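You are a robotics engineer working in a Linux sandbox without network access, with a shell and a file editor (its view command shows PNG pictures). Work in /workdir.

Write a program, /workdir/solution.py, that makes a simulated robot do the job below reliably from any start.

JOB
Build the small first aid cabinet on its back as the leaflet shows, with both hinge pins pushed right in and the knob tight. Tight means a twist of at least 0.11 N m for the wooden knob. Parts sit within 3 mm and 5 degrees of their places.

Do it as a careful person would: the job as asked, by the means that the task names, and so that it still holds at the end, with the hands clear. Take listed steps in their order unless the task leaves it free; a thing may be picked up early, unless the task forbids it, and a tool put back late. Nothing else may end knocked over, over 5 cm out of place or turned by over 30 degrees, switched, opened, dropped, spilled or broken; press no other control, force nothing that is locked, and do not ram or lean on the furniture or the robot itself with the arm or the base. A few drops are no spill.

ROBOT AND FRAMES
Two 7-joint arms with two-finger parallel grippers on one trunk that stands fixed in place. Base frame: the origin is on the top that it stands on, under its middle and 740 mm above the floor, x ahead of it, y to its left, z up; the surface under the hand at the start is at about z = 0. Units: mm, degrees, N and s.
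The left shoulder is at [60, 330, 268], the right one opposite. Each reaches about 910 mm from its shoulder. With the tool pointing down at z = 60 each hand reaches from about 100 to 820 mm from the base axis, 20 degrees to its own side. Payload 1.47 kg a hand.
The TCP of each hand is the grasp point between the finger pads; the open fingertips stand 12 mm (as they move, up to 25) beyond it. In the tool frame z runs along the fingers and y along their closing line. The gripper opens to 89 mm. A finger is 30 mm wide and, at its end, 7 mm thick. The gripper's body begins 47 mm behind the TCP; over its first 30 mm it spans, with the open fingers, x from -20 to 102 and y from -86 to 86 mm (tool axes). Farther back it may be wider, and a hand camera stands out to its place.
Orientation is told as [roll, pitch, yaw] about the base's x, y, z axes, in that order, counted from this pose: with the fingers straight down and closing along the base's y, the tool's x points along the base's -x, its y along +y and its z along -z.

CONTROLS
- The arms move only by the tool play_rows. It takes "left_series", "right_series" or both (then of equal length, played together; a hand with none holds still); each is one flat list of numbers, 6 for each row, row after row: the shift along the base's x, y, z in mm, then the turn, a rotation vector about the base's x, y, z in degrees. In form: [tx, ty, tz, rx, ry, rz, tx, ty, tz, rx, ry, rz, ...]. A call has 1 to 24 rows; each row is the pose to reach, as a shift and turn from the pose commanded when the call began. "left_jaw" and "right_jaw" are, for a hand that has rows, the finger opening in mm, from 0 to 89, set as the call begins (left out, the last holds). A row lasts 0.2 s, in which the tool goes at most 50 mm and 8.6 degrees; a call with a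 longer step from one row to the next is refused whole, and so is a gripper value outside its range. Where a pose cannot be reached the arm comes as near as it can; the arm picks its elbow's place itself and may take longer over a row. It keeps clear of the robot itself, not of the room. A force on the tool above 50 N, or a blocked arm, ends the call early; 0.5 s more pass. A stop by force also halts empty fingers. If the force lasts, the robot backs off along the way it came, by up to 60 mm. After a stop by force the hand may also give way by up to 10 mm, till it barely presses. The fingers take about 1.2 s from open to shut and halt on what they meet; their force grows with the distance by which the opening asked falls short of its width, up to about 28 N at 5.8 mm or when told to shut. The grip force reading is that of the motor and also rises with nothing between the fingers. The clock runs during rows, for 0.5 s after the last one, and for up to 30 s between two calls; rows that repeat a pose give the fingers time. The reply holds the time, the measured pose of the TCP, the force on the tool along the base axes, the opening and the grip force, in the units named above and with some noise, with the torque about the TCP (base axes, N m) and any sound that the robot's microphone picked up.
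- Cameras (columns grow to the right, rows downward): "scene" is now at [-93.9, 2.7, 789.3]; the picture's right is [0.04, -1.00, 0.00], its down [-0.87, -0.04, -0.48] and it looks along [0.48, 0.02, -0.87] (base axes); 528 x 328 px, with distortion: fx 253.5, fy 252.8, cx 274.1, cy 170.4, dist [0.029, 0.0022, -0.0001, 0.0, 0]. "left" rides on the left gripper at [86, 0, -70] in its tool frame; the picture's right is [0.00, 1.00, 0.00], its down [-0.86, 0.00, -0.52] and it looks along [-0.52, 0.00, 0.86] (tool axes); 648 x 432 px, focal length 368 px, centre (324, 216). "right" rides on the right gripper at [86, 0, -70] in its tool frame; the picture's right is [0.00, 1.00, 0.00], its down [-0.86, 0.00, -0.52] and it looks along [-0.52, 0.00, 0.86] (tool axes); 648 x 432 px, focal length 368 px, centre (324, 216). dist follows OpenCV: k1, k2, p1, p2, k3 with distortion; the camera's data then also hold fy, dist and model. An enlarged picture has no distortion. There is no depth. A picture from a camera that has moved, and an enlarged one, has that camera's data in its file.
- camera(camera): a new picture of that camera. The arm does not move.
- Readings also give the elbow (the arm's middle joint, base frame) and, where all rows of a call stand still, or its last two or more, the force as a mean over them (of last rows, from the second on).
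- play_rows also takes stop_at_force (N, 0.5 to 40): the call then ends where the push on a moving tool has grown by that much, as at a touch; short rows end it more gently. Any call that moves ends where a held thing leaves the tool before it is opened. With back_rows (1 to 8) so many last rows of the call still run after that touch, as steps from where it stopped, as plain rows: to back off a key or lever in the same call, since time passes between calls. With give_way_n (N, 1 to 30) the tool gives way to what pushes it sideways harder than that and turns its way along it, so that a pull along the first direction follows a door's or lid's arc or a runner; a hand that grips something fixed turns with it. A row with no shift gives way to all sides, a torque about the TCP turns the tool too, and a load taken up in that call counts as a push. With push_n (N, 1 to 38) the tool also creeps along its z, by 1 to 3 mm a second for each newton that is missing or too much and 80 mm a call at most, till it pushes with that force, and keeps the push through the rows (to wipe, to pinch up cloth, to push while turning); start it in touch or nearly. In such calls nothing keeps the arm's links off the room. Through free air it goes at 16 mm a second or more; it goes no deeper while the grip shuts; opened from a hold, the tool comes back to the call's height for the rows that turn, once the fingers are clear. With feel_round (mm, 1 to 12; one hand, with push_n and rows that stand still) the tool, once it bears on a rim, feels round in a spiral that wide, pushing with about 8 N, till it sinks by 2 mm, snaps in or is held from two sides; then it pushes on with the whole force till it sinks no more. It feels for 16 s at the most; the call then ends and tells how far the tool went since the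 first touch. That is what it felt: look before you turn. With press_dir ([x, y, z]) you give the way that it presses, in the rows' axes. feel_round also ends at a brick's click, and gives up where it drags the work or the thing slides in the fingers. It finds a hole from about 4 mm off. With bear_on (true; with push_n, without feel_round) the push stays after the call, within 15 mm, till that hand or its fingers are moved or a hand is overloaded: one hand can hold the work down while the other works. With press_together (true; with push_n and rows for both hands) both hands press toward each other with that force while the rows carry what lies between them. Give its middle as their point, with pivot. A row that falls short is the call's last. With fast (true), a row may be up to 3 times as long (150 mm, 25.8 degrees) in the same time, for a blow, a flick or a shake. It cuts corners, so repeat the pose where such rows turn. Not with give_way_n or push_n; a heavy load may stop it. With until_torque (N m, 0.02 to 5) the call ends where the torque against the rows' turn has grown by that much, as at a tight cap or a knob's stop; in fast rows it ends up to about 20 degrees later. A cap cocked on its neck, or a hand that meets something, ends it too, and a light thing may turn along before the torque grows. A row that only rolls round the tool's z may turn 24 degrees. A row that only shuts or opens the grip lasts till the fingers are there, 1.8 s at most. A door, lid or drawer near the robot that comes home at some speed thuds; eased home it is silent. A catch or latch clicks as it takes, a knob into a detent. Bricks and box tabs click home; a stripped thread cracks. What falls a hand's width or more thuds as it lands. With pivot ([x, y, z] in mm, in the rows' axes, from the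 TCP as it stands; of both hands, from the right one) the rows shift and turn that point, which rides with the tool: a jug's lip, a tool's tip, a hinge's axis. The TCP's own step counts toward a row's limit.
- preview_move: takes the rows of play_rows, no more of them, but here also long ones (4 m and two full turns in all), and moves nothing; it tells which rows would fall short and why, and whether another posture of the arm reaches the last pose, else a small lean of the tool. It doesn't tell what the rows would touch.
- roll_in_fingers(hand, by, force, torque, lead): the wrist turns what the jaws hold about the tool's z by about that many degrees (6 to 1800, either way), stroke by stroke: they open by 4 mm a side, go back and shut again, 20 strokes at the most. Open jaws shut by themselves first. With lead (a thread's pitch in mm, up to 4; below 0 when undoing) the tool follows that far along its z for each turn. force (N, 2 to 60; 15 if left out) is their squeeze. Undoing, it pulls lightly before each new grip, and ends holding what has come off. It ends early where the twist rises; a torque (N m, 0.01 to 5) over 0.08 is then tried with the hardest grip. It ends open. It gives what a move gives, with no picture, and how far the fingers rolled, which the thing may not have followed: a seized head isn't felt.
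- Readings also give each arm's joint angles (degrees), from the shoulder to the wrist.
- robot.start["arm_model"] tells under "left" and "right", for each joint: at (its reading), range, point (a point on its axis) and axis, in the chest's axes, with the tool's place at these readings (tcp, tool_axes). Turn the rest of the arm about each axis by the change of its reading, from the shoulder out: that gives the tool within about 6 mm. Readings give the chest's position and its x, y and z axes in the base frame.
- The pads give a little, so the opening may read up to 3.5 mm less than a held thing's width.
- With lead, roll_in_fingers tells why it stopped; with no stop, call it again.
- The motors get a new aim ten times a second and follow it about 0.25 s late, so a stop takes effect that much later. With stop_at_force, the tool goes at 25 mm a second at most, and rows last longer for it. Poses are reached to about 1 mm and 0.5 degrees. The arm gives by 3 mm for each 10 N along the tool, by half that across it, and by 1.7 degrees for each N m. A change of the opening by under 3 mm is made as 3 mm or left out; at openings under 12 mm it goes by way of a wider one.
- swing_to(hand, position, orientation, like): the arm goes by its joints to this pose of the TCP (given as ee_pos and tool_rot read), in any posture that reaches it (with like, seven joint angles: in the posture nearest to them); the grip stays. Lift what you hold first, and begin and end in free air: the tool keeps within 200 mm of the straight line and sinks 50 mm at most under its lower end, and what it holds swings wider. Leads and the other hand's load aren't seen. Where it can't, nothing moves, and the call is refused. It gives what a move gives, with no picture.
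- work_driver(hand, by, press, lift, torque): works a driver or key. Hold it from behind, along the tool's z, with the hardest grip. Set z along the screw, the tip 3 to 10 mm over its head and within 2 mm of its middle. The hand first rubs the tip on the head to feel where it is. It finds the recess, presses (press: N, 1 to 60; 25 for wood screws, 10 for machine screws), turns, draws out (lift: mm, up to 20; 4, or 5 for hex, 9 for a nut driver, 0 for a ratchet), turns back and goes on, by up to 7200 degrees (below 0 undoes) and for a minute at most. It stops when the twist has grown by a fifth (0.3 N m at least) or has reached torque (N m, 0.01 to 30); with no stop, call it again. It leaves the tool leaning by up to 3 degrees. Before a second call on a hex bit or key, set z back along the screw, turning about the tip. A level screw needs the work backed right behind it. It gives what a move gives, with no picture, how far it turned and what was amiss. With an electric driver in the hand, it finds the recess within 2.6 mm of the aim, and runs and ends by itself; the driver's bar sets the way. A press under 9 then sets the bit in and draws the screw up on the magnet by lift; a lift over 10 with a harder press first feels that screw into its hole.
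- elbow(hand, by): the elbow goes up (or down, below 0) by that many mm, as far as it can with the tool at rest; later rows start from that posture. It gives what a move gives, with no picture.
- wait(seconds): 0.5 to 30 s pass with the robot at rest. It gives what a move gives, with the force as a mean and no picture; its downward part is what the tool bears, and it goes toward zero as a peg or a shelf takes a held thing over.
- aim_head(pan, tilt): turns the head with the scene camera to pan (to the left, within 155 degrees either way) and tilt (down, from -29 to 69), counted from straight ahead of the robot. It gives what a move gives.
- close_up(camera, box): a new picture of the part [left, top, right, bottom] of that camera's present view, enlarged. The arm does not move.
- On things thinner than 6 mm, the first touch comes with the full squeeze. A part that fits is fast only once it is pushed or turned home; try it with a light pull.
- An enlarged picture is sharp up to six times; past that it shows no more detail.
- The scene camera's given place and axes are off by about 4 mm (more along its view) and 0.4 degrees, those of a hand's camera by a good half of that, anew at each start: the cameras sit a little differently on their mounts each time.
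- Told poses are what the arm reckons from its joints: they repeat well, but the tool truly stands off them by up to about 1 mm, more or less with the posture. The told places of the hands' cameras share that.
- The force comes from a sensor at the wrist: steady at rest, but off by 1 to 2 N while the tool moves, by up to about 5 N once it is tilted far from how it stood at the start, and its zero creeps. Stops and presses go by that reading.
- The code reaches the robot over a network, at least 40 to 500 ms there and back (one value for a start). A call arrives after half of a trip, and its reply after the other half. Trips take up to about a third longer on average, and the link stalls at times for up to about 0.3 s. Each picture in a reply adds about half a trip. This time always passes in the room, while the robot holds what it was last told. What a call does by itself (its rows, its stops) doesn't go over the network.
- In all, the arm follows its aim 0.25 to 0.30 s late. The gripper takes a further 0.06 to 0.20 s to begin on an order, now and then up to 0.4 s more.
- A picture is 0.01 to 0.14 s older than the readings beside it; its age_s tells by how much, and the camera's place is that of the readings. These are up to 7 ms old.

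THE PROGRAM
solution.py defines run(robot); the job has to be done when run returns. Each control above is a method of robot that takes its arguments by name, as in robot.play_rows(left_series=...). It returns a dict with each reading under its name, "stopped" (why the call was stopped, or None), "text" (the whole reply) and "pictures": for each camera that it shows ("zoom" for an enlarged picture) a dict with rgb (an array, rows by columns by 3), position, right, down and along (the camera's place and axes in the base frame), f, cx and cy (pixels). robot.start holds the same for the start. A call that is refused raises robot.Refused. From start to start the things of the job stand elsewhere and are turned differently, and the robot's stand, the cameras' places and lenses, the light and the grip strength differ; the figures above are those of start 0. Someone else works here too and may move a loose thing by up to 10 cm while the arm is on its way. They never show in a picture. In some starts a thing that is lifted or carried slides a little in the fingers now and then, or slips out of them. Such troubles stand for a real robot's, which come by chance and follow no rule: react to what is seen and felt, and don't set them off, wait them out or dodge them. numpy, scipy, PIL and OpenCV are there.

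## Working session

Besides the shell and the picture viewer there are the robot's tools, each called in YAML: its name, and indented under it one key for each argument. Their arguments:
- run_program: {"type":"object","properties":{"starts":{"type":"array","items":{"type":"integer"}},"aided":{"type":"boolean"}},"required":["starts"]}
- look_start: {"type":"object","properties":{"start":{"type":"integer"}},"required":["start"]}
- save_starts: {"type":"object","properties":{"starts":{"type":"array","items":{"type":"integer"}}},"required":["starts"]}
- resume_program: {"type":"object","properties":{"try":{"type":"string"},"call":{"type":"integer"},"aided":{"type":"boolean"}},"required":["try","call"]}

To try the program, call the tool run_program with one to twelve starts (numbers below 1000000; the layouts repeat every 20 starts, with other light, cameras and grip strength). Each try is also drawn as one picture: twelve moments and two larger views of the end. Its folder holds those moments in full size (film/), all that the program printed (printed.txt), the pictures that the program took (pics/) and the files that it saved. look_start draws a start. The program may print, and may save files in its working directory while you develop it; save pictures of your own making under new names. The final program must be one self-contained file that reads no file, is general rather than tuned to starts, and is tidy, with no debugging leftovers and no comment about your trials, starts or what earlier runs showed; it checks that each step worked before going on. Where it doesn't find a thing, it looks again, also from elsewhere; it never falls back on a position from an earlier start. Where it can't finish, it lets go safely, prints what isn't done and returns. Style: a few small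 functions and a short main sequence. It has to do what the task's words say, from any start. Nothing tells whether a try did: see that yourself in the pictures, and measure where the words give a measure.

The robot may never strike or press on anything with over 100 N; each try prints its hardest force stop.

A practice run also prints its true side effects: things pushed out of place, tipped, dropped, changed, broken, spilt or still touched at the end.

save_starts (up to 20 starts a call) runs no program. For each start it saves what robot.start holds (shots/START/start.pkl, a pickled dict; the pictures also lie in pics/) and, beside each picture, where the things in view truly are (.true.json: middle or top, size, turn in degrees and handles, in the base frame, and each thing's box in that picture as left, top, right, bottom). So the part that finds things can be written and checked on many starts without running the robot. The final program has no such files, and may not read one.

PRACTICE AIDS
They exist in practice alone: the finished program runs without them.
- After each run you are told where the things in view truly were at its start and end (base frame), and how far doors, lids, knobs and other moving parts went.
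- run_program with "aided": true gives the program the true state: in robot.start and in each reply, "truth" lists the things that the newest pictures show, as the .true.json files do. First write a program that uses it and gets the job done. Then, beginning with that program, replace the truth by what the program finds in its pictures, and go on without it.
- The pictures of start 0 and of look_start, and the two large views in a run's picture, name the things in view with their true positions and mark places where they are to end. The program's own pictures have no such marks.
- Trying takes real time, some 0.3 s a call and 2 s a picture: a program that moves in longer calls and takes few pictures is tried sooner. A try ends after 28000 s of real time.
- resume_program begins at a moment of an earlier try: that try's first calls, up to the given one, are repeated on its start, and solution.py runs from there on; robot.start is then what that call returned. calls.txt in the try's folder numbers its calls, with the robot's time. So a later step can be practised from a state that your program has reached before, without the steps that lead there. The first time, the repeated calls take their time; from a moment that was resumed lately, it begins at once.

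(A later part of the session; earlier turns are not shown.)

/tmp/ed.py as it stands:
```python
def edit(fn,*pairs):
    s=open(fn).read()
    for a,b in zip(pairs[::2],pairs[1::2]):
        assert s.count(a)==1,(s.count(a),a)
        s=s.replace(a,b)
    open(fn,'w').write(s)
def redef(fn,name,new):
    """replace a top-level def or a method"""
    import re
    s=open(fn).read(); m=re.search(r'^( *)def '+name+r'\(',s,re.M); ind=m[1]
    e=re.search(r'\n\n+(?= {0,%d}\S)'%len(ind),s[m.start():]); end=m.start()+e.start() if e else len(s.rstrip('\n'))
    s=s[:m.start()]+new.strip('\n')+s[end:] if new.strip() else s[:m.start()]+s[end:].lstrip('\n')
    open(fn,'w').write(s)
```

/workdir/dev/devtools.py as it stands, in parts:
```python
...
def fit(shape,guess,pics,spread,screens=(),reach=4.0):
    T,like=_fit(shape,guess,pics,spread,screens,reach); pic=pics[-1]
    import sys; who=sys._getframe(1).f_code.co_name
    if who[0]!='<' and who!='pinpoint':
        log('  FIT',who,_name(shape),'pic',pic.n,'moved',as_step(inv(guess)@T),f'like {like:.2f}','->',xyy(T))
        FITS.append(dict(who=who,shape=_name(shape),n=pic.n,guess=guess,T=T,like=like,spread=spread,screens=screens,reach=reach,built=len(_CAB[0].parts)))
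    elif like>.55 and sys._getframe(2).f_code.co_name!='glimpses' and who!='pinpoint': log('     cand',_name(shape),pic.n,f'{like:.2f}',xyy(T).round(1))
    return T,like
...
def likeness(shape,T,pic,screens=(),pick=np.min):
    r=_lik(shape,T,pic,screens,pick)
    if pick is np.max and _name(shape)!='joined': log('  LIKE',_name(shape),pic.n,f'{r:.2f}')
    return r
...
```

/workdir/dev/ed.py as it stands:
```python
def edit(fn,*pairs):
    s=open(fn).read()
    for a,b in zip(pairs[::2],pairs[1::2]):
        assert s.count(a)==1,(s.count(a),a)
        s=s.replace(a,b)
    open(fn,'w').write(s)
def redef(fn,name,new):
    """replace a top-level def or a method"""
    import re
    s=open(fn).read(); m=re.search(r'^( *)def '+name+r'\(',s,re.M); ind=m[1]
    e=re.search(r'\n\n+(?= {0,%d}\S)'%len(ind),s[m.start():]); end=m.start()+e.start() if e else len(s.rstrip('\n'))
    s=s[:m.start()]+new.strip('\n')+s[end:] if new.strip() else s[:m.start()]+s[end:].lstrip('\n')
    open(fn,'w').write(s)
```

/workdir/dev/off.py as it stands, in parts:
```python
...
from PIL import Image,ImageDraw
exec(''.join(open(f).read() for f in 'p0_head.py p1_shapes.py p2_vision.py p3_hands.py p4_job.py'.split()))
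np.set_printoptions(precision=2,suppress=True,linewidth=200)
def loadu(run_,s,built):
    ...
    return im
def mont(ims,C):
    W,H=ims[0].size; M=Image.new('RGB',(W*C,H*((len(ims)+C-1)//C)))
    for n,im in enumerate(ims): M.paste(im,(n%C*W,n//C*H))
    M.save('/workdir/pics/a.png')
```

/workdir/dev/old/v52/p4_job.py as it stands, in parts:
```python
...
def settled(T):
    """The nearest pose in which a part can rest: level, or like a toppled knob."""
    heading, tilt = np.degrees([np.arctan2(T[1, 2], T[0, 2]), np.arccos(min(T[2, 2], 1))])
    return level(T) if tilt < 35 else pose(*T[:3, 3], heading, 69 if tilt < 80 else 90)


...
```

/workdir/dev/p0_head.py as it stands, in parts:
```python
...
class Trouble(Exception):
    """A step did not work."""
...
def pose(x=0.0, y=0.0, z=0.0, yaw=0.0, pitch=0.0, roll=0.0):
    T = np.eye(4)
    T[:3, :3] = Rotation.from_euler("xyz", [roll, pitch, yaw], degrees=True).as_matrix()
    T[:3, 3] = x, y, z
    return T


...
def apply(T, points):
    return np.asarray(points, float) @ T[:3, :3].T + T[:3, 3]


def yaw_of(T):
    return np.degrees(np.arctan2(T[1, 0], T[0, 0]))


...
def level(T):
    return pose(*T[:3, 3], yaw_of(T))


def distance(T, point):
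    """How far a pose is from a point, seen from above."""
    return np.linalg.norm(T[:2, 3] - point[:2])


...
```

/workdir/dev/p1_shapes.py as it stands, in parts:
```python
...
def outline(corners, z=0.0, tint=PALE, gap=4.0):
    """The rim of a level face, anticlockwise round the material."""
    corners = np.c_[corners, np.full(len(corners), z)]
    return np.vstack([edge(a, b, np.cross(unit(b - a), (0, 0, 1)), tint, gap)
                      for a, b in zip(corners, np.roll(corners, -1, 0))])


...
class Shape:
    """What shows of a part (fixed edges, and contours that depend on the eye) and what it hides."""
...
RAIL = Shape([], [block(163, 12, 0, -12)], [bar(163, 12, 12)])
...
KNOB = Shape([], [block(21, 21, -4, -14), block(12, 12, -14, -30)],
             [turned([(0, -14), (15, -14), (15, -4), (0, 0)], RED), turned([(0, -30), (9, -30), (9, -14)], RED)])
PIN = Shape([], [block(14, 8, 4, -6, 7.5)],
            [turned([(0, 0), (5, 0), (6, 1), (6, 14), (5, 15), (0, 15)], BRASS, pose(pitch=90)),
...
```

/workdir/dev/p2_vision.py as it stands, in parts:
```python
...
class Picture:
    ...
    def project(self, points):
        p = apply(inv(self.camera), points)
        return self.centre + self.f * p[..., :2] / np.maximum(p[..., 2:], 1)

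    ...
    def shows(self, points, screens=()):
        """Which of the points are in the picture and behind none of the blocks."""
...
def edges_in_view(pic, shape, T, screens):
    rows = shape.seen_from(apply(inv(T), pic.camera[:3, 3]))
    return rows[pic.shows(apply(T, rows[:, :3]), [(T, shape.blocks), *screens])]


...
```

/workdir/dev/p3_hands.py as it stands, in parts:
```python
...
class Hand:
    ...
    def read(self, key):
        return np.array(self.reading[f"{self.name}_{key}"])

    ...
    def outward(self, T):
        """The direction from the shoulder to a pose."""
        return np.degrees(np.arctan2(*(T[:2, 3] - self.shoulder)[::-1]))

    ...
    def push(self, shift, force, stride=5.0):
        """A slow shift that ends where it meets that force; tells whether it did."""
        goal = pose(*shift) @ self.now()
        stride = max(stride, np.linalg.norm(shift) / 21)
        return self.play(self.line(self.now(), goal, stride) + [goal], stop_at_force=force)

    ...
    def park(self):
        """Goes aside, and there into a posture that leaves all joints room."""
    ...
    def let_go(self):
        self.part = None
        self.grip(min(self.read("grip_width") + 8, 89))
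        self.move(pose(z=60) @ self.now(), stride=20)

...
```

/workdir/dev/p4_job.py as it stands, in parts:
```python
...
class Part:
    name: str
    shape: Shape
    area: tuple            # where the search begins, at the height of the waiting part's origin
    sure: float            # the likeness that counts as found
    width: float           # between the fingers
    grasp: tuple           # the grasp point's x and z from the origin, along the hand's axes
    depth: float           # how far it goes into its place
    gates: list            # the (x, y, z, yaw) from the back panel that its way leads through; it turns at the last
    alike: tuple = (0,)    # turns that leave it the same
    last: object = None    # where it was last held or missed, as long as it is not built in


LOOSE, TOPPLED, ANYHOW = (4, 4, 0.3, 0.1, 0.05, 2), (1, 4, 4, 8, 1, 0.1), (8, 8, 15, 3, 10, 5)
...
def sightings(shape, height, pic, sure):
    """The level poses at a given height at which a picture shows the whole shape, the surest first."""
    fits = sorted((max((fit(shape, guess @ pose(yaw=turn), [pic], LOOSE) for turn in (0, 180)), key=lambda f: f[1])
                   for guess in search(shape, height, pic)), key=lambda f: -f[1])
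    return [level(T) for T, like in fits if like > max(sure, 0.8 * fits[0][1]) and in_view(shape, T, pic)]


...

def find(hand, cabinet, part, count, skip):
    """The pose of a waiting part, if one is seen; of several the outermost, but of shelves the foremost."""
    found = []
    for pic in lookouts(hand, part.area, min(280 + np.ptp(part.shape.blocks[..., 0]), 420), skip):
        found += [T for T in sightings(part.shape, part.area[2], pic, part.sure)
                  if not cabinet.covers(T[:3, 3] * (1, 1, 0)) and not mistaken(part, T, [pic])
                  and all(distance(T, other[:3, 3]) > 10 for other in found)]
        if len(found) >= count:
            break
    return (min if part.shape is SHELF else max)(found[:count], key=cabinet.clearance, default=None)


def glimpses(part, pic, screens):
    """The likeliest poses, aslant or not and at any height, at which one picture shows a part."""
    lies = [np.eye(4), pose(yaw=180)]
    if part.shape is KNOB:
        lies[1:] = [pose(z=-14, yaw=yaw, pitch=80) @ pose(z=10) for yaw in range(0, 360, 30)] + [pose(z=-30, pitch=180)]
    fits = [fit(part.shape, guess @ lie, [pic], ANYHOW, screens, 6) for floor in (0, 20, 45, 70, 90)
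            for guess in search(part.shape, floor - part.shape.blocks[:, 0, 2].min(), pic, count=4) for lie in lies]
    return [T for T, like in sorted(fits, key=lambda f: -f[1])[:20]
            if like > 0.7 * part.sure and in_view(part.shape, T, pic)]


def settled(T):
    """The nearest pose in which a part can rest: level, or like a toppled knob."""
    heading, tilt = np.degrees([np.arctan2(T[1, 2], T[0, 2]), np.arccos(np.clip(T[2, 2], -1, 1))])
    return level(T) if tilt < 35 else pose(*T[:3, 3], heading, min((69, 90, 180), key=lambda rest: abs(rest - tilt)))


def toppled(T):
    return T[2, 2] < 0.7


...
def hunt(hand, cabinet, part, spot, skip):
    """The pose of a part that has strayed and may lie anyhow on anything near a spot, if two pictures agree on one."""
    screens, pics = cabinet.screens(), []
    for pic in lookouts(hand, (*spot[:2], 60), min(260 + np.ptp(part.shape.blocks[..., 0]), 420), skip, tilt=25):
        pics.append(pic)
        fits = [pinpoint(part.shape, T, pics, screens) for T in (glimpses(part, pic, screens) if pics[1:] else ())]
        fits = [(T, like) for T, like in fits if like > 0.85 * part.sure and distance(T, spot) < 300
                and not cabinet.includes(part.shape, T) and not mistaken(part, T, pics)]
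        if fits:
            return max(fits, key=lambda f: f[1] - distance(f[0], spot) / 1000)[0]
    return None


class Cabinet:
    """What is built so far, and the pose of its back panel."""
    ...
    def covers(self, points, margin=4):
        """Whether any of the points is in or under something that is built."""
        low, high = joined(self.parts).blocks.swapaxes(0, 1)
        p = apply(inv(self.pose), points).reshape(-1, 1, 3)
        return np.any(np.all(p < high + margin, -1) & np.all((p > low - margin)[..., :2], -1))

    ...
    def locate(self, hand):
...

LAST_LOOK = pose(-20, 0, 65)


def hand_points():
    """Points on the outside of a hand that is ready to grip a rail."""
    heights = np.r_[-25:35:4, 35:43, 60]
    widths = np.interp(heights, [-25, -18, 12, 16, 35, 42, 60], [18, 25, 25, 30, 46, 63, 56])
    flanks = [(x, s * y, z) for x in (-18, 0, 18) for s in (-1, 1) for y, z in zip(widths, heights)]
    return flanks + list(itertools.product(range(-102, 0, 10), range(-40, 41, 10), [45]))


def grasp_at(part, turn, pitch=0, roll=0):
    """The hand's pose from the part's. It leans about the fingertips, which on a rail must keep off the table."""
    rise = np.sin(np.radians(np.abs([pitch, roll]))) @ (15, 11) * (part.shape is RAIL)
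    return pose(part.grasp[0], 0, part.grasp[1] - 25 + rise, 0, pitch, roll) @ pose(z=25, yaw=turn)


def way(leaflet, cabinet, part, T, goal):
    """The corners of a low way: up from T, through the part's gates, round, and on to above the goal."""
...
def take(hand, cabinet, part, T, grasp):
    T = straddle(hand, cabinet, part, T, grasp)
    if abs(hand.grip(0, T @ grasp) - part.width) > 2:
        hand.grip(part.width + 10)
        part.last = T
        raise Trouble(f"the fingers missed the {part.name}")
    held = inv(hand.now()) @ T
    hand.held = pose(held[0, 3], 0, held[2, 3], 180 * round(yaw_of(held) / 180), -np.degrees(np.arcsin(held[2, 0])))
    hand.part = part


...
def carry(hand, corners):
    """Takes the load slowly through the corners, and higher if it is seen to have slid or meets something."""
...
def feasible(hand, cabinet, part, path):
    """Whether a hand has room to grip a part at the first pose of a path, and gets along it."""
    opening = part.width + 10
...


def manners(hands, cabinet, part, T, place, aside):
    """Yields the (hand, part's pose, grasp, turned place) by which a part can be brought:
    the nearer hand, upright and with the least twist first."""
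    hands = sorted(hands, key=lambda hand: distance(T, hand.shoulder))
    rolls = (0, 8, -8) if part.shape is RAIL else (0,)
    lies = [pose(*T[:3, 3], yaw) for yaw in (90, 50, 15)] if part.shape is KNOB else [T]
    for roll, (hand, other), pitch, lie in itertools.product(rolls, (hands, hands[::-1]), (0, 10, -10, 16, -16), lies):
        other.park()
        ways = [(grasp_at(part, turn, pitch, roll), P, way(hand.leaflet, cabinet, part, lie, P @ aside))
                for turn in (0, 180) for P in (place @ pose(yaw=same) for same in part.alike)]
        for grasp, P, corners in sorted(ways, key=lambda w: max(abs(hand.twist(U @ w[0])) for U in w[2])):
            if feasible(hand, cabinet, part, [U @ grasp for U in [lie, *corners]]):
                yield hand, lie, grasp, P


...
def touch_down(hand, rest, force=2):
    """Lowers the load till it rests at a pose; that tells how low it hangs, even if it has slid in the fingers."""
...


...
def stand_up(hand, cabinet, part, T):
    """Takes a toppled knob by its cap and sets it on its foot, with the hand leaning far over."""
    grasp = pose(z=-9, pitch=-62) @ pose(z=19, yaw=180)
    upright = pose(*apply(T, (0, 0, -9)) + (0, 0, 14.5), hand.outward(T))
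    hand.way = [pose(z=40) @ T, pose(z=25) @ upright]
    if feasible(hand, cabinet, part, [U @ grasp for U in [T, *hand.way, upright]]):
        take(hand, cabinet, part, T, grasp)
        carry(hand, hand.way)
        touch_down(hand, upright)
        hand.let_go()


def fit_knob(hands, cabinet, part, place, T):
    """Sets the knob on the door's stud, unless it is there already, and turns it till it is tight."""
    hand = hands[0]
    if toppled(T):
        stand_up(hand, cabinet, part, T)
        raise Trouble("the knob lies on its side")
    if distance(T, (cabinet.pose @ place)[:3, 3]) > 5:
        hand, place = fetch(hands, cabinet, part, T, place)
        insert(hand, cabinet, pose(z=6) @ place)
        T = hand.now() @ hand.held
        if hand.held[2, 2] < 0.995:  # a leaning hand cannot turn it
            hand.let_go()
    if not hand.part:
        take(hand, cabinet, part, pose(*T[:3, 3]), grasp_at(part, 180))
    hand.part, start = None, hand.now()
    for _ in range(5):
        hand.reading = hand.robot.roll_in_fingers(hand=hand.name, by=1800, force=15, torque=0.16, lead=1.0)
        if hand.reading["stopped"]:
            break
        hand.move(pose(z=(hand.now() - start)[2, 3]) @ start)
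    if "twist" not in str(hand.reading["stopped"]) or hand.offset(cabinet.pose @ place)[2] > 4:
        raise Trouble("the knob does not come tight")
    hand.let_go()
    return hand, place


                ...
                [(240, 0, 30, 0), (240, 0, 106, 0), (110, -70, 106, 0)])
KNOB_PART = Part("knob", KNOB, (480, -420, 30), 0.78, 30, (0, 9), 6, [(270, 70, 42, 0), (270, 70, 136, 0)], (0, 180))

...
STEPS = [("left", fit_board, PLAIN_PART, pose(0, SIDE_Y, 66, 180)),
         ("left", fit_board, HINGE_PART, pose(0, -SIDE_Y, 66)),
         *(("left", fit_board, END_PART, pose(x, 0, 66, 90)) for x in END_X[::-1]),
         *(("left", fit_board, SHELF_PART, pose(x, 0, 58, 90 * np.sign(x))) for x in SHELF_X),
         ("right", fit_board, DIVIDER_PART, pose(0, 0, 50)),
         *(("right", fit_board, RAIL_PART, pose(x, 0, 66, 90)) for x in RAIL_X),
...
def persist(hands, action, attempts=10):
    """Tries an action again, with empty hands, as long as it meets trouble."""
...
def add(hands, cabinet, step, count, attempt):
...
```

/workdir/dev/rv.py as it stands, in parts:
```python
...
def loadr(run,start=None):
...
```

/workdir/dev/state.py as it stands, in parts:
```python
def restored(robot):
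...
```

View /workdir/pics/a.png

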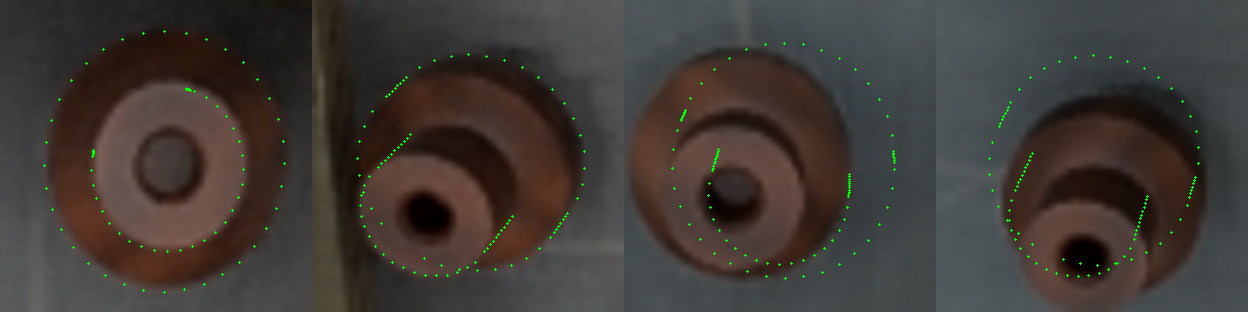

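```bash
cd /workdir/dev; cat > /tmp/e.py <<'E'
from ed import *
edit('p4_job.py',
''' for yaw in range(0, 360, 30)] + [pose(z=-30, pitch=180)]
''',''' for yaw in range(0, 360, 30)]
''',
'''np.arccos(np.clip(T[2, 2], -1, 1))])
    return level(T) if tilt < 35 else pose(*T[:3, 3], heading, min((69, 90, 180), key=lambda rest: abs(rest - tilt)))
''','''np.arccos(min(T[2, 2], 1))])
    return level(T) if tilt < 35 else pose(*T[:3, 3], heading, 69 if tilt < 80 else 90)
''')
edit('p1_shapes.py','''PIN = Shape(''','''BORE = Shape([outline([pose(yaw=-yaw)[:2, 0] * 4.2 for yaw in range(0, 360, 30)])], KNOB.blocks)
PIN = Shape(''')
E
PYTHONPATH=/tmp python3 /tmp/e.py; cat rv.py | head -30
cat > /tmp/t.py <<'E'
exec(open('off.py').read())
for s,idx,tr in (211,(-34,-33,-31,-29),(442.1,-215.8)),(217,(-38,-37,-36,-35),(423.9,-276.1)):
    P,c=loadu(58,s,12); pics=[P(i) for i in idx]
    print(s,[round(float(likeness(BORE,fit(KNOB,pose(*tr,30),[p],LOOSE)[0],p)),2) for p in pics],[round(float(likeness(BORE,pose(*tr,30),p)),2) for p in pics])
import rv
out=[]
for d in sorted(glob.glob('/workdir/runs/0[45]*_start*/dump.pkl')):
    r,s=d.split('/')[-2].split('_start')
    try: P,D=rv.loadr(int(r),s)
    except Exception as e: continue
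    F=[f for f in D['fits'] if f['who']=='straddle' and f['shape']=='KNOB']
    if not F or toppled(F[0]['T']): continue
    f=F[0]; T=level(f['T']); T[2,3]=30
    try: out.append((r+'_'+s,[round(float(likeness(BORE,T,P[n])),2) for n in (f['n']-1,f['n'])]))
    except Exception as e: print(r,s,e)
print(len(out),sorted(out,key=lambda o:-max(o[1]))[:12])
E
python3 /tmp/t.py
```

```text
from off import *
def loadr(run,start=None):
    r=glob.glob(f'{HERE}/../runs/{run:03d}_start{"*" if start is None else start}')[0]; D=pickle.load(open(r+'/dump.pkl','rb'))
    files=sorted((f for f in glob.glob(r+'/pics/*.png') if not os.path.basename(f).startswith('000_')),key=lambda f:int(os.path.basename(f).split('_')[0]))
    files=files[len(files)-len(D['pics']):]
    class L:
        def __getitem__(s,i):
            d=dict(D['pics'][i]); d['rgb']=np.array(Image.open(files[i]).convert('RGB'))
            p=Picture(d,d['camera'],d['screens']); p.__dict__.update({k:d[k] for k in ('tool','hand','t','truth','held','part')}); p.n=i; return p
        def __len__(s): return len(files)
    return L(),D
def shape_of(D,f):
    return joined([(globals()[s],p) for s,p in D['parts'][:f['built']]]) if f['shape']=='joined' else globals()[f['shape']]
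def show(run,start,ns,cols=3,k=1.5,out='a'):
    P,D=loadr(run,start); ims=[]
    for n in ns:
        p=P[n]; im=Image.fromarray(p.rgb.astype(np.uint8)).resize((int(648*k),int(432*k)),Image.BICUBIC)
        for f in D['fits']:
            if f['n']==n: im=overlay(p,shape_of(D,f),f['T'],f['screens'],k=k,im=im)
        ImageDraw.Draw(im).text((5,5),str(n),fill='yellow'); ims.append(im)
    mont(ims,cols,out)
if __name__=='__main__':
    ns=[int(x) for x in sys.argv[3].split(',')]
    show(int(sys.argv[1]),sys.argv[2],ns,2 if len(ns)<5 else 3,1.4 if len(ns)<5 else 1)
211 [0.96, 0.96, 0.94, 0.96] [0.96, 0.96, 0.96, 0.96]
217 [0.54, 0.96, 0.96, 0.96] [0.96, 0.96, 0.96, 0.96]Traceback (most recent call last):
  File "/tmp/t.py", line 5, in <module>
    import rv
ModuleNotFoundError: No module named 'rv'
```

```bash
cd /workdir/dev; ls __pycache__ old 2>/dev/null | tr '\n' ' '; cat >> off.py <<'E'
import pickle
HERE='/workdir/dev'
def overlay(p,shape,T,screens=(),k=1,im=None):
    im=im or Image.fromarray(p.rgb.astype(np.uint8)).resize((int(648*k),int(432*k))); d=ImageDraw.Draw(im)
    for u,v in (p.project(apply(T,edges_in_view(p,shape,T,screens)[:,:3]))+.5)*k: d.ellipse((u-.7,v-.7,u+.7,v+.7),fill='lime')
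    return im
E
sed -i 's/^def mont(ims,C):/def mont(ims,C,out="a"):/' off.py; PYTHONPATH=. python3 /tmp/t.py
```

```text
old: Ml.pkl Mr.pkl c1.py c2.py c3.py drag.py geo.py lib0.py m1.py p0_head.py p1_shapes.py p2_vision.py p3_hands.py p3_hands_v2.py p4_job.py p4_job_v2.py s2.py s3.py t1.py t2.py t3.py t4.py t5.py t6.py t7.py t_common.py v1.py v3 v30 v35 v40 v43 v52 v53_solution.py v58_solution.py Traceback (most recent call last):
  File "/tmp/t.py", line 1, in <module>
    exec(open('off.py').read())
    ~~~~^^^^^^^^^^^^^^^^^^^^^^^
  File "<string>", line 4, in <module>
  File "<string>", line 12, in <module>
ModuleNotFoundError: No module named 'cv2'
```

```bash
cd /workdir/dev; cp /tmp/t.py t_tmp.py; python3 t_tmp.py
```

```text
211 [0.96, 0.96, 0.94, 0.96] [0.96, 0.96, 0.96, 0.96]
217 [0.54, 0.96, 0.96, 0.96] [0.96, 0.96, 0.96, 0.96]
41 [('040_33', [0.37, 0.3]), ('051_110', [0.35, 0.11]), ('052_60', [0.35, 0.05]), ('045_111', [0.34, 0.16]), ('040_30', [0.33, 0.17]), ('052_67', [0.3, 0.18]), ('045_110', [0.29, 0.17]), ('052_70', [0.29, 0.16]), ('055_76', [0.05, 0.29]), ('043_32', [0.28, 0.28]), ('052_63', [0.28, 0.19]), ('057_86', [0.05, 0.28])]
```

```bash
cd /workdir/dev; rm t_tmp.py; grep -n "covers(" p*.py | cut -c1-150; cat > /tmp/e.py <<'E'
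from ed import *
edit('p4_job.py',
'''    last: object = None    # where it was last held or missed, as long as it is not built in
''','''    first: object = None   # where it was first seen
    last: object = None    # where it was last held or missed, as long as it is not built in
''',
'''def find(hand, cabinet, part, count, skip):''',
'''def either_way_up(part, T, pics):
    """A knob has much the same outline upside down, but then the bore in its foot shows."""
    upended = part.shape is KNOB and not toppled(T) and max(likeness(BORE, T, pic) for pic in pics) > 0.65
    return T @ pose(z=-30, pitch=180) if upended else T


def find(hand, cabinet, part, count, skip):''',
'''        found += [T for T in sightings(part.shape, part.area[2], pic, part.sure)
''','''        found += [either_way_up(part, T, [pic]) for T in sightings(part.shape, part.area[2], pic, part.sure)
''',
'''            return max(fits, key=lambda f: f[1] - distance(f[0], spot) / 1000)[0]
''','''            return either_way_up(part, max(fits, key=lambda f: f[1] - distance(f[0], spot) / 1000)[0], pics)
''',
'''np.r_[-25:35:4, 35:43, 60]''','''np.r_[-21:35:4, 35:43, 60]''',
'''    """The hand's pose from the part's. It leans about the fingertips, which on a rail must keep off the table."""
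    rise = np.sin(np.radians(np.abs([pitch, roll]))) @ (15, 11) * (part.shape is RAIL)
''','''    """The hand's pose from the part's. It leans about the fingertips, which must keep off the table."""
    rise = np.sin(np.radians(np.abs([pitch, roll]))) @ (15, 11) * (part.shape in (RAIL, KNOB))
''',
'''    hand.held = pose(held[0, 3], 0, held[2, 3], 180 * round(yaw_of(held) / 180), -np.degrees(np.arcsin(held[2, 0])))
''','''    hand.held = pose(held[0, 3], 0, held[2, 3], 180 * (held[1, 1] < 0), np.degrees(np.arctan2(-held[2, 0], held[2, 2])))
''',
'''    rolls = (0, 8, -8) if part.shape is RAIL else (0,)
''','''    rolls = (0, 8, -8) if part.shape is RAIL else (0,)
    rises = (0, 20) if part.grasp[1] < -5 else (0,)
''',
'''    for roll, (hand, other), pitch, lie in itertools.product(rolls, (hands, hands[::-1]), (0, 10, -10, 16, -16), lies):
        other.park()
        ways = [(grasp_at(part, turn, pitch, roll), P, way(hand.leaflet, cabinet, part, lie, P @ aside))
''','''    for rise, roll, (hand, other), pitch, lie in itertools.product(rises, rolls, (hands, hands[::-1]), PITCHES, lies):
        other.park()
        ways = [(pose(z=rise) @ grasp_at(part, turn, pitch, roll), P, way(hand.leaflet, cabinet, part, lie, P @ aside))
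''',
'''    the nearer hand, upright and with the least twist first."""''','''    a deep grip, the nearer hand, upright and with the least twist first."""''',
'''LAST_LOOK = pose(-20, 0, 65)
''','''LAST_LOOK, PITCHES = pose(-20, 0, 65), (0, 10, -10, 16, -16)
''',
'''    """Takes a toppled knob by its cap and sets it on its foot, with the hand leaning far over."""
    grasp = pose(z=-9, pitch=-62) @ pose(z=19, yaw=180)
    upright = pose(*apply(T, (0, 0, -9)) + (0, 0, 14.5), hand.outward(T))
    hand.way = [pose(z=40) @ T, pose(z=25) @ upright]
    if feasible(hand, cabinet, part, [U @ grasp for U in [T, *hand.way, upright]]):
        take(hand, cabinet, part, T, grasp)
        carry(hand, hand.way)
        touch_down(hand, upright)
        hand.let_go()
''','''    """Takes a fallen knob by its cap to where it first stood. Leaning far over, the hand sets it on its foot there;
    or, if it had to take it at too wide an angle for that, on its side."""
    holds, spins = [(62, 9, 0), (100, 9, 90), (158, 14, 96)], sorted(range(-180, 180, 15), key=abs)
    for (angle, depth, tilt), spin in itertools.product(holds, spins):
        lie, grasp = T @ pose(yaw=spin), pose(z=-depth, pitch=-angle) @ pose(z=19, yaw=180)
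        rest = pose(*part.first[:2, 3], 21, hand.outward(part.first), tilt) @ pose(z=9)
        hand.way = [pose(z=140 - U[2, 3]) @ U for U in (lie, rest)] + [pose(z=12) @ rest]
        if (apply(lie @ grasp, hand_points())[:, 2].min() > 3
                and feasible(hand, cabinet, part, [U @ grasp for U in [lie, *hand.way, rest]])):
            take(hand, cabinet, part, lie, grasp)
            carry(hand, hand.way)
            hand.push((0, 0, -24), 2, stride=1.8)
            return hand.let_go()
''',
'''    hand = hands[0]
    if toppled(T):
        stand_up(hand, cabinet, part, T)
        raise Trouble("the knob lies on its side")
''','''    hand, part.first = hands[0], T if part.first is None else part.first
    if toppled(T):
        stand_up(hand, cabinet, part, T)
        raise Trouble("the knob has fallen over")
''',
'''0.78, 30, (0, 9), 6,''','''0.78, 30, (0, -1), 6,''')
E
PYTHONPATH=/tmp python3 /tmp/e.py; awk 'length>120' p*.py; python3 res2.py 58 211 12 >/dev/null; cat > x9.py <<'E'

def _run(robot):
    left,right,cabinet=restored(robot); hands=(right,left)
    persist(hands, lambda attempt: right.leaflet.locate(robot, 0))
    KNOB_PART.last=cabinet.pose@pose(200,70,136); KNOB_PART.first=pose(365,-497,30)
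    persist(hands, lambda attempt: add(hands, cabinet, STEPS[-1], 1, attempt+1), 6)
    right.park()
E
./mk.sh devtools.py state.py x9.py
```

```text
p4_job.py:57:                  if not cabinet.covers(T[:3, 3] * (1, 1, 0)) and not mistaken(part, T, [pic])
p4_job.py:121:    def covers(self, points, margin=4):
p4_job.py:201:    if cabinet.covers(np.linspace(T[:3, 3], gates[0][:3, 3]) * (1, 1, 0)):
p4_job.py:266:    return (not cabinet.covers(apply(path[0], hand_points())) and hand.room([path[0] @ LAST_LOOK], opening) > ROOM
    run,s=map(int,a.split(':')); P,D=loadr(run,s); L=open(f'{HERE}/../runs/{run:03d}_start{s}/log.txt').read().split('\n'); last=None
            x,y,yaw=map(float,l.split('[')[1].strip(']').split()); f=[f for f in D['fits'] if f['n']==last and f['who']=='refit'][0]; p=P[last]
            C=pose(*f['T'][:2,3],f['guess'][2,3],yaw_of(f['T'])); M=pose(z=(58 if p.part=='divider' else 66)-place[2,3])@place
            if os.environ.get('V'): print(s,p.hand[0],f'{p.part:9s}',np.array(out).round(1),as_step(inv(C)@T)[2:5].round(1))
```

resume_program:
  try: "058_start211"
  call: 819
  aided: true

```text
start 211: the program ran to its end; ended at 1546 s after 128 calls; force stops 0; side effects: none; picture: runs/060_start211/film.png
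truly, at the start (base frame, mm): cabinet back panel middle [386.0, -49.0, 6.0], turned -95.0 degrees; hinge side middle [337.0, 201.0, 47.0], turned -167.0 degrees; plain side middle [348.0, 152.0, 41.0], turned -167.0 degrees; end board middle [300.0, 367.0, 46.0], turned -77.0 degrees; grooved shelf middle [319.0, 281.0, 42.0], turned -77.0 degrees; end board middle [310.0, 324.0, 46.0], turned -77.0 degrees; grooved shelf middle [329.0, 238.0, 42.0], turned -77.0 degrees; divider middle [241.0, -483.0, 30.0], turned 12.0 degrees; guard rail middle [191.0, 9.0, 6.0], turned 19.0 degrees; guard rail middle [162.0, -207.0, 6.0], turned -18.0 degrees; guard rail middle [250.0, -52.0, 6.0], turned 1.0 degrees; glazed cabinet door middle [366.0, -327.0, 30.0], turned 178.0 degrees; wooden knob middle [365.0, -497.0, 15.0], turned -84.0 degrees; door rest middle [366.0, -334.0, 9.0], turned -2.0 degrees; leaflet middle [629.0, -80.0, 133.0], turned -90.0 degrees; board stand middle [324.0, 259.0, 15.0], turned -77.0 degrees
truly, at the end (base frame, mm): cabinet back panel middle [385.0, -51.0, 6.0], turned -94.0 degrees; hinge side middle [296.0, -45.0, 46.0], turned -94.0 degrees; plain side middle [468.0, -56.0, 40.0], turned 86.0 degrees; end board middle [377.0, -176.0, 45.0], turned -94.0 degrees; grooved shelf middle [382.0, -92.0, 41.0], turned 86.0 degrees; end board middle [395.0, 75.0, 45.0], turned -94.0 degrees; grooved shelf middle [389.0, -9.0, 41.0], turned -94.0 degrees; divider middle [386.0, -50.0, 37.0], turned 86.0 degrees; guard rail middle [386.0, -35.0, 72.0], turned 86.0 degrees; guard rail middle [380.0, -118.0, 72.0], turned -94.0 degrees; glazed cabinet door middle [378.0, -51.0, 90.0], turned -94.0 degrees; wooden knob middle [443.0, -215.0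, 15.0], turned 8.0 degrees; door rest middle [366.0, -334.0, 9.0], turned -2.0 degrees; red knob middle [305.0, 465.0, 16.0], turned -90.0 degrees; long glazing bead middle [380.0, 550.0, 9.0], turned 0.0 degrees; first aid sign middle [230.0, 540.0, 6.0], turned 180.0 degrees
1366 TROUBLE the knob has fallen over
1408 TROUBLE the knob has fallen over
1434 TROUBLE the knob has fallen over
1493 TROUBLE no hand can bring the knob from where it lies
1517 TROUBLE no hand can bring the knob from where it lies
1540 TROUBLE the knob has fallen over
1540 TROUBLE the knob has fallen over
CRASH Trouble(Trouble('the knob has fallen over'))
end 1539.8 20 pics
```

```bash
cd /workdir/dev; ./lg 60 211 0 1500 "HUNT|>>|PREV|no reach|ROOM|TROUBLE|FIT|pinp" | cut -c1-200 | uniq | head -70
```

```text
 1352.7 >> hunt right knob
 1366.2 FIT glimpses KNOB pic 2 moved [-5.38 -8.99 -14.54 -1.72 0.43 -0.] like 0.94 -> [441.84 -214.7 15.46 -1.72 0.43 -73.53]
 1366.2 FIT glimpses KNOB pic 2 moved [4.85 -1.06 0.73 -1.8 7.87 0.01] like 0.42 -> [454.2 -228.55 13.08 -4.89 87.86 -76.62]
 1366.2 FIT glimpses KNOB pic 2 moved [16.8 -6.57 -9.02 1.46 14.29 0.09] like 0.68 -> [450.28 -224.75 -0.37 177.81 85.7 132.84]
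 1366.2 FIT glimpses KNOB pic 2 moved [13.74 0.4 -8.98 -0.54 17.49 -0.03] like 0.68 -> [455.37 -217.72 2.65 -179.68 82.51 167.33]
 1366.2 FIT glimpses KNOB pic 2 moved [8.63 1.75 -3.36 -1.27 13.16 -0.14] like 0.49 -> [459.2 -213.35 8.65 -176.04 86.83 -158.31]
 1366.2 FIT glimpses KNOB pic 2 moved [6.17 2.18 1.31 0.78 6.79 0.02] like 0.52 -> [458.81 -206.96 11.89 1.94 86.79 47.65]
 1366.2 FIT glimpses KNOB pic 2 moved [-2.93 7.15 -0.57 -1.63 -23.59 0.01] like 0.64 -> [447.08 -207.1 20.52 -1.07 56.41 77.09]
 1366.2 FIT glimpses KNOB pic 2 moved [-1.63 3.86 -3.8 -0.32 -7.12 0.02] like 0.40 -> [446.63 -212.83 18.68 -0.19 72.88 106.61]
 1366.2 FIT glimpses KNOB pic 2 moved [4.87 4.29 1.35 0.64 0.44 0.] like 0.33 -> [440.31 -212.14 13.17 0.68 80.44 136.51]
 1366.2 FIT glimpses KNOB pic 2 moved [4.11 0.2 1.77 -1.02 0.08 0.] like 0.29 -> [439.98 -214.63 14. -1.01 80.08 166.48]
 1366.2 FIT glimpses KNOB pic 2 moved [0.45 -1.82 -1.01 0.28 -5.18 0.] like 0.34 -> [442.91 -218.1 17.12 0.23 74.82 -163.56]
 1366.2 FIT glimpses KNOB pic 2 moved [5.09 -8.11 1.28 0.67 -7.52 -0.] like 0.34 -> [437.84 -220.42 12.95 0.51 72.48 -133.68]
 1366.2 FIT glimpses KNOB pic 2 moved [2.37 -9.27 -0.64 1.23 -11.94 -0.01] like 0.52 -> [440.72 -224.51 15.29 0.87 68.06 -103.9]
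 1366.2 FIT glimpses KNOB pic 2 moved [-2.58 0.45 3.09 -0.06 1.23 -0.] like 0.37 -> [275.1 -277.78 33.09 -0.06 1.23 80.21]
 1366.2 FIT glimpses KNOB pic 2 moved [-1.98 3.6 2.65 0.41 7.39 -0.01] like 0.28 -> [274.5 -262.76 20.15 0.82 87.39 80.62]
 1366.2 FIT glimpses KNOB pic 2 moved [-3.35 3.16 4.1 0.15 -0.14 0.] like 0.23 -> [268.42 -263.91 21.75 0.17 79.86 110.24]
 1366.2 FIT glimpses KNOB pic 2 moved [-1.9 5.38 2.24 -0.4 1.96 0.] like 0.26 -> [263.53 -271.94 20. -0.43 81.96 140.18]
 1366.2 FIT glimpses KNOB pic 2 moved [-2.22 3.95 5.62 -0.26 1.01 -0.] like 0.37 -> [260.54 -276.65 20.9 -0.28 81.01 170.2]
 1366.2 FIT glimpses KNOB pic 2 moved [-1.21 0.1 6.43 0.35 1.72 0.] like 0.36 -> [261.03 -280.93 20.05 0.38 81.72 -159.75]
 1366.2 FIT glimpses KNOB pic 2 moved [-1.9 -1.66 2.42 0.18 6.42 -0.] like 0.25 -> [267.1 -283.4 20.03 0.33 86.42 -129.64]
 1366.2 FIT glimpses KNOB pic 2 moved [-3.37 -3.73 -3.34 -0.56 4.14 0.] like 0.20 -> [271.29 -280.57 20.47 -0.76 84.14 -99.99]
 1366.2 FIT glimpses KNOB pic 2 moved [-4.11 -3.24 -3.7 0.45 -4.47 0.] like 0.24 -> [274.85 -281.58 21.14 0.39 75.53 -69.85]
 1366.2 FIT glimpses KNOB pic 2 moved [-8.83 -3.62 1.18 -0.2 -20.44 0.1] like 0.42 -> [280.95 -284.16 26.64 0.05 59.56 -39.52]
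 1366.2 FIT glimpses KNOB pic 2 moved [-3.02 -3.94 -6.52 1.7 -11.28 -0.] like 0.50 -> [278.18 -279.69 19.58 1.25 68.72 -10.26]
 1366.2 FIT glimpses KNOB pic 2 moved [-2.01 -0.32 -9.61 -0.34 -10.17 -0.] like 0.38 -> [276.13 -275.6 18.05 -0.27 69.83 20.29]
 1366.2 FIT glimpses KNOB pic 2 moved [-5.66 1.16 -2.53 -0.14 -0.36 0.] like 0.49 -> [279.17 -269.67 22.87 -0.14 79.64 50.22]
 1366.2 FIT glimpses KNOB pic 2 moved [4.38 0.74 6.79 -1.6 20.03 -0.] like 0.42 -> [267.61 -370.54 36.79 -1.67 20.03 160.13]
 1366.2 FIT glimpses KNOB pic 2 moved [-4.53 2.59 1.8 0.04 5.91 -0.] like 0.23 -> [260.91 -370.13 22.51 0.06 85.91 160.45]
 1366.2 FIT glimpses KNOB pic 2 moved [-1.56 2.64 10.69 0.5 -9.87 -0.] like 0.31 -> [252.69 -377.55 21.12 0.37 70.13 -169.7]
 1366.2 FIT glimpses KNOB pic 2 moved [-1.05 -2.74 5.46 0.64 -1.48 0.] like 0.26 -> [258.76 -378.98 19.72 0.6 78.52 -139.61]
 1366.2 FIT glimpses KNOB pic 2 moved [-2.59 -2.52 2.47 -0.49 6.43 -0.] like 0.24 -> [265.65 -381.62 20.72 -0.93 86.43 -110.01]
 1366.2 FIT glimpses KNOB pic 2 moved [-1.7 -4.16 1.21 -1.14 9.52 0.01] like 0.37 -> [269.83 -382.63 19.62 -11.45 89.52 -89.88]
 1366.2 FIT glimpses KNOB pic 2 moved [-6.06 -2.89 -0.47 0.64 -7.44 -0.] like 0.32 -> [275.18 -379.53 23.62 0.5 72.56 -49.72]
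 1366.2 FIT glimpses KNOB pic 2 moved [-4.66 -2.97 -3.14 0.09 -9.9 -0.] like 0.32 -> [276.59 -376.1 21.78 0.06 70.1 -19.6]
 1366.2 FIT glimpses KNOB pic 2 moved [-4.37 -1.59 -5.44 -0.26 -11. 0.01] like 0.37 -> [275.94 -372.2 21.1 -0.18 69. 10.51]
 1366.2 FIT glimpses KNOB pic 2 moved [-4.11 0.87 -3.35 -1.33 -1.46 -0.] like 0.37 -> [275.87 -366.86 21.2 -1.25 78.54 40.51]
 1366.2 FIT glimpses KNOB pic 2 moved [-4.29 3.15 -2.35 0. -3.78 -0.] like 0.33 -> [271.29 -363.86 21.55 -0. 76.22 70.42]
 1366.2 FIT glimpses KNOB pic 2 moved [-3.58 3.4 -2.71 0.02 6.41 0.01] like 0.26 -> [267.46 -365.48 20.79 0.15 86.41 100.56]
 1366.2 FIT glimpses KNOB pic 2 moved [-2.68 2.71 2.61 0.14 0.33 -0.] like 0.18 -> [262.17 -363.97 20.83 0.14 80.33 130.43]
 1366.2 FIT glimpses KNOB pic 2 moved [0.39 -1.03 2.53 -0.08 0.63 0.] like 0.23 -> [217.25 -172.14 32.53 -0.08 0.63 -62.06]
 1366.2 FIT glimpses KNOB pic 2 moved [-3.19 -2.96 0.32 -0.04 1.33 -0.] like 0.09 -> [219.87 -181.19 20.93 -0.05 81.33 -62.07]
 1366.2 FIT glimpses KNOB pic 2 moved [-4.89 -3.06 -7.19 0.02 1. 0.] like 0.11 -> [217.99 -174.93 21.31 0.02 81. -32.06]
 1366.2 FIT glimpses KNOB pic 2 moved [-2.06 -1.42 -4.69 0.04 -0.91 -0.] like 0.18 -> [222.81 -172.9 18.95 0.04 79.09 -2.06]
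 1366.2 FIT glimpses KNOB pic 2 moved [-2.64 4.06 1.47 0.32 3.65 0.] like 0.35 -> [225.65 -162.65 20.59 0.42 83.65 28.04]
 1366.2 FIT glimpses KNOB pic 2 moved [1.13 -1.01 -0.16 -0.06 -0.76 -0.] like 0.02 -> [224.08 -163.47 16.6 -0.06 79.24 57.94]
 1366.2 FIT glimpses KNOB pic 2 moved [0.96 -0.55 5.32 0.53 3.03 -0.] like 0.13 -> [219.08 -156.09 17.71 0.64 83.03 88.05]
 1366.2 FIT glimpses KNOB pic 2 moved [-3.47 3.82 1.69 0.32 3.58 0.] like 0.19 -> [209.5 -163.46 21.45 0.41 83.58 118.03]
 1366.2 FIT glimpses KNOB pic 2 moved [-2.65 3. 6.23 0.16 1.6 -0.] like 0.32 -> [203.24 -165.61 21.43 0.17 81.6 147.95]
 1366.2 FIT glimpses KNOB pic 2 moved [-1.89 -0.54 7.18 0.01 0.87 0.] like 0.34 -> [201.42 -170.17 20.84 0.01 80.87 177.94]
 1366.2 FIT glimpses KNOB pic 2 moved [-1.29 -0.33 5.48 -0. 1.12 0.] like 0.13 -> [204.56 -178.06 19.96 -0. 81.12 -152.06]
 1366.2 FIT glimpses KNOB pic 2 moved [-3.67 -2.68 8.63 -0.35 3.22 -0.] like 0.11 -> [206.31 -184.9 22.85 -0.45 83.22 -122.16]
 1366.2 FIT glimpses KNOB pic 2 moved [-4.19 -3.89 6.41 0.91 1.21 -0.] like 0.13 -> [213.54 -186.6 22.97 0.95 81.21 -92.03]
 1366.2 FIT glimpses KNOB pic 2 moved [13.93 -4.26 -28.47 -0.9 -5.2 0.05] like 0.97 -> [445.2 -215.72 21.53 -0.9 -5.2 -176.56]
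 1366.2 FIT glimpses KNOB pic 2 moved [1.02 0.76 0.52 0.44 -4.16 -0.01] like 0.35 -> [448.87 -220.54 36.82 0.34 75.84 -176.76]
 1366.2 FIT glimpses KNOB pic 2 moved [-0.03 0.17 -2.51 0.07 -2.57 -0.01] like 0.29 -> [453.28 -223.36 37.33 0.03 77.43 -146.7]
 1366.2 FIT glimpses KNOB pic 2 moved [5.76 -10.23 -1.1 -0.36 -20.89 0.03] like 0.51 -> [445.83 -223.29 31.88 -0.2 59.11 -116.47]
 1366.2 FIT glimpses KNOB pic 2 moved [-4.89 -4.36 -0.01 1.49 -10.8 0.01] like 0.64 -> [455.52 -228.39 42.55 1.15 69.2 -87.01]
 1366.2 FIT glimpses KNOB pic 2 moved [0.58 -3.49 -3.79 0.44 -1.64 -0.01] like 0.54 -> [459.85 -226.27 36.5 0.38 78.36 -56.71]
 1366.2 FIT glimpses KNOB pic 2 moved [2.9 -3.05 -5.16 -0.82 -17.92 0.11] like 0.45 -> [462.69 -224.26 33.99 -0.34 62.08 -26.15]
 1366.2 FIT glimpses KNOB pic 2 moved [6.55 -0.4 -4.8 1.33 19.81 -0.2] like 0.40 -> [465.62 -219.2 30.45 -178.87 80.19 -176.86]
 1366.2 FIT glimpses KNOB pic 2 moved [10.79 0.82 -2.22 -1.24 11.1 -0.02] like 0.37 -> [466.87 -213.24 26.72 -173.8 88.89 -139.22]
 1366.2 FIT glimpses KNOB pic 2 moved [-1.99 5.23 -1.16 -0.18 -8.61 0.03] like 0.54 -> [458.42 -209.34 39.5 -0.06 71.39 63.47]
 1366.2 FIT glimpses KNOB pic 2 moved [-1.69 4.52 0.39 0.07 -7.06 -0.02] like 0.33 -> [454.26 -209.5 39.47 -0.03 72.94 93.25]
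 1366.2 FIT glimpses KNOB pic 2 moved [0.43 3.48 -2.34 0.13 -3.75 0.] like 0.28 -> [452.26 -214.71 36.91 0.12 76.25 123.34]
 1366.2 FIT glimpses KNOB pic 2 moved [5.81 1.81 3.12 0.97 -2.73 -0.] like 0.29 -> [446.09 -214.53 32.55 0.86 77.27 153.24]
 1366.2 FIT glimpses KNOB pic 2 moved [-2.47 -0.01 3.39 -0.22 0.56 -0.] like 0.32 -> [296.02 -277.25 53.39 -0.22 0.56 57.29]
 1366.2 FIT glimpses KNOB pic 2 moved [-6.82 1.47 -0.26 0.08 2.4 -0.] like 0.50 -> [300.66 -267.29 44.41 0.09 82.4 57.3]
 1366.2 FIT glimpses KNOB pic 2 moved [-2.22 3.5 3.89 1.88 5.79 0.01] like 0.20 -> [294.48 -261.72 40.59 3.35 85.79 88.77]
 1366.2 FIT glimpses KNOB pic 2 moved [-2.61 2.83 5. 0.53 -1.73 -0.] like 0.20 -> [288.27 -263.73 41.17 0.47 78.27 117.23]
```

```bash
cd /workdir/dev; sed -i "s/if who\[0\]!='<' and who!='pinpoint':/if who[0]!='<' and who not in ('pinpoint','glimpses'):/; s/elif like>.55 and sys._getframe(2).f_code.co_name!='glimpses' and who!='pinpoint'/elif like>.55 and who not in ('pinpoint','glimpses')/" devtools.py; ./lg 60 211 0 1600 "HUNT|>>|PREV|no reach|ROOM|TROUBLE" | cut -c1-200 | uniq | head -40
```

```text
 1352.7 >> hunt right knob
 1366.2 HUNTED knob [441.1 -214.4 0. 180. 0. -76.8] truth [([443.0, -215.0, 15.0], 8.0, 180)]
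 1366.2 >> stand_up right knob
 1366.2 TROUBLE the knob has fallen over
 1386.7 >> find right knob
 1408.0 >> stand_up right knob
 1408.0 TROUBLE the knob has fallen over
 1418.1 >> hunt right knob
 1434.5 HUNTED knob [447.4 -223.3 17.6 0. 69. -65.4] truth [([443.0, -215.0, 15.0], 8.0, 180)]
 1434.5 >> stand_up right knob
 1434.5 TROUBLE the knob has fallen over
 1451.5 >> hunt right knob
 1476.7 HUNTED knob [443. -213.9 30. 0. 0. -116.3] truth [([443.0, -215.0, 15.0], 8.0, 180)]
 1493.2 TROUBLE no hand can bring the knob from where it lies
 1499.6 >> find right knob
 1517.2 TROUBLE no hand can bring the knob from where it lies
 1524.0 >> hunt right knob
 1539.8 HUNTED knob [437.2 -230.6 32.5 0. 69. -127.3] truth [([443.0, -215.0, 15.0], 8.0, 180)]
 1539.8 >> stand_up right knob
 1539.8 PREVIEW 10 right hand would fall short: row 9, 10 (row 9: joint 5 at its end (1 is at the shoulder); short by 67.0 mm and 0.0 degrees; no clear posture reaches the last pose from here; it does
 1539.8 no reach right [449.28 -234.3 43.54 41.31 0.37 33.29]
 1539.8 ROOM right 65 25.4 [451. -237. 40. 54. 6. 29.]
 1539.8 PREVIEW 10 right hand would fall short: row 9, 10 (row 9: joint 5 at its end (1 is at the shoulder); short by 67.0 mm and 0.0 degrees; no clear posture reaches the last pose from here; it does
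 1539.8 no reach right [450.64 -236.91 40.3 54.33 5.58 28.57]
 1539.8 TROUBLE the knob has fallen over
```

```bash
cd /workdir/dev; cat > t_.py <<'E'
from rv import *
P,D=loadr(60,211)
c=Cabinet(); c.parts+=[(s[2].shape,s[3]) for s in STEPS[:12]]; c.pose=pose(385,-51,12,-94)
T=pose(442,-215,30)@pose(z=-30,pitch=180)
for spin in range(-180,180,30):
    lie,grasp=T@pose(yaw=spin),pose(z=-14,pitch=-158)@pose(z=19,yaw=180)
    pts=apply(lie@grasp,hand_points()); cov=[p for p in hand_points() if c.covers(apply(lie@grasp,p))]
    print(spin,(lie@grasp)[:3,2],pts[:,2].min().round(1),len(cov),np.array(cov[:3]).tolist())
E
python3 t_.py;  ./lg 60 211 1418 1540 "pinp|PIC" | cut -c1-120 | awk '{k=$2$3$4$6$7; if(!(k in s)){s[k]=1;print}}' | head -50
```

```text
-180 [-0.37  0.    0.93] 5.4 95 [[-18.0, 22.0, -21.0], [-18.0, 25.0, -17.0], [-18.0, 25.0, -13.0]]
-150 [-0.32  0.19  0.93] 5.4 126 [[-18.0, 22.0, -21.0], [-18.0, 25.0, -17.0], [-18.0, 25.0, -13.0]]
-120 [-0.19  0.32  0.93] 5.4 102 [[-18.0, 22.0, -21.0], [-18.0, 25.0, -17.0], [-18.0, 25.0, -13.0]]
-90 [-0.    0.37  0.93] 5.4 114 [[-18.0, -25.0, -17.0], [-18.0, -25.0, -13.0], [-18.0, -25.0, -9.0]]
-60 [0.19 0.32 0.93] 5.4 93 [[-18.0, -22.0, -21.0], [-18.0, -25.0, -17.0], [-18.0, -25.0, -13.0]]
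-30 [0.32 0.19 0.93] 5.4 74 [[-18.0, -22.0, -21.0], [-18.0, -25.0, -17.0], [-18.0, -25.0, -13.0]]
0 [0.37 0.   0.93] 5.4 56 [[-18.0, -22.0, -21.0], [-18.0, -25.0, -17.0], [-18.0, -25.0, -13.0]]
30 [ 0.32 -0.19  0.93] 5.4 25 [[0.0, -22.0, -21.0], [0.0, -25.0, -17.0], [0.0, -25.0, -13.0]]
60 [ 0.19 -0.32  0.93] 5.4 10 [[18.0, -22.0, -21.0], [18.0, -25.0, -17.0], [18.0, -25.0, -13.0]]
90 [-0.   -0.37  0.93] 5.4 4 [[18.0, -22.0, -21.0], [18.0, -25.0, -17.0], [18.0, -25.0, -13.0]]
120 [-0.19 -0.32  0.93] 5.4 22 [[18.0, 22.0, -21.0], [18.0, 25.0, -17.0], [18.0, 25.0, -13.0]]
150 [-0.32 -0.19  0.93] 5.4 54 [[-18.0, 46.0, 35.0], [-18.0, 48.42857142857143, 36.0], [-18.0, 50.857142857142854, 37.0]]
 1418.1 PIC 7 right [385.4 -32.9 404.3 0.1 21. -89.8]
 1429.9 PIC 8 right [478.9 -253.7 233. 0.3 5.7 -179.8]
 1434.5 PIC 9 right [438.9 -324.8 233.8 0.1 6.2 -90.1]
 1434.5 pinp KNOB 9 0.79 [447.4 -223.3 17.6 0. 69. -65.4]
 1451.5 PIC 10 right [385.5 -32.9 404.2 0.2 21.1 -90.]
 1459.8 PIC 11 right [440.1 -323.7 234.4 0. 6. -89.8]
 1463.0 PIC 12 right [439.7 -105.5 234.2 0.4 5.9 -89.9]
 1476.7 PIC 13 right [446.5 -292.1 233.7 0.1 5.9 99.9]
 1476.7 pinp KNOB 13 0.97 [443. -213.9 30. 0. 0. -176.6]
 1476.7 pinp KNOB 13 0.97 [443. -214. 30. 0. 0. -176.6]
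 1476.7 pinp KNOB 13 0.62 [440.1 -222.2 11.6 0. 69. -108.1]
 1476.7 pinp KNOB 13 0.57 [436.2 -225.3 29.4 0. 69. -163.5]
 1476.7 pinp KNOB 13 0.68 [443.4 -233.7 36.2 0. 69. -85.]
 1499.6 PIC 14 right [385.1 -32.8 403.5 0.2 20.7 -90.1]
 1509.8 PIC 15 right [480.1 -533.6 226.9 0.1 21.1 -90.]
 1513.4 PIC 16 right [480.4 -313.3 227.8 0. 21. -90.1]
 1524.0 PIC 17 right [385.3 -32.1 403.7 0.1 21. -90.]
 1531.2 PIC 18 right [440.3 -103.9 233.7 0. 6.3 -90.3]
 1539.8 PIC 19 right [446.4 -291.6 234.2 0.1 6.2 100.2]
 1539.8 pinp KNOB 19 0.75 [437.2 -230.6 32.5 0. 69. -127.3]
```

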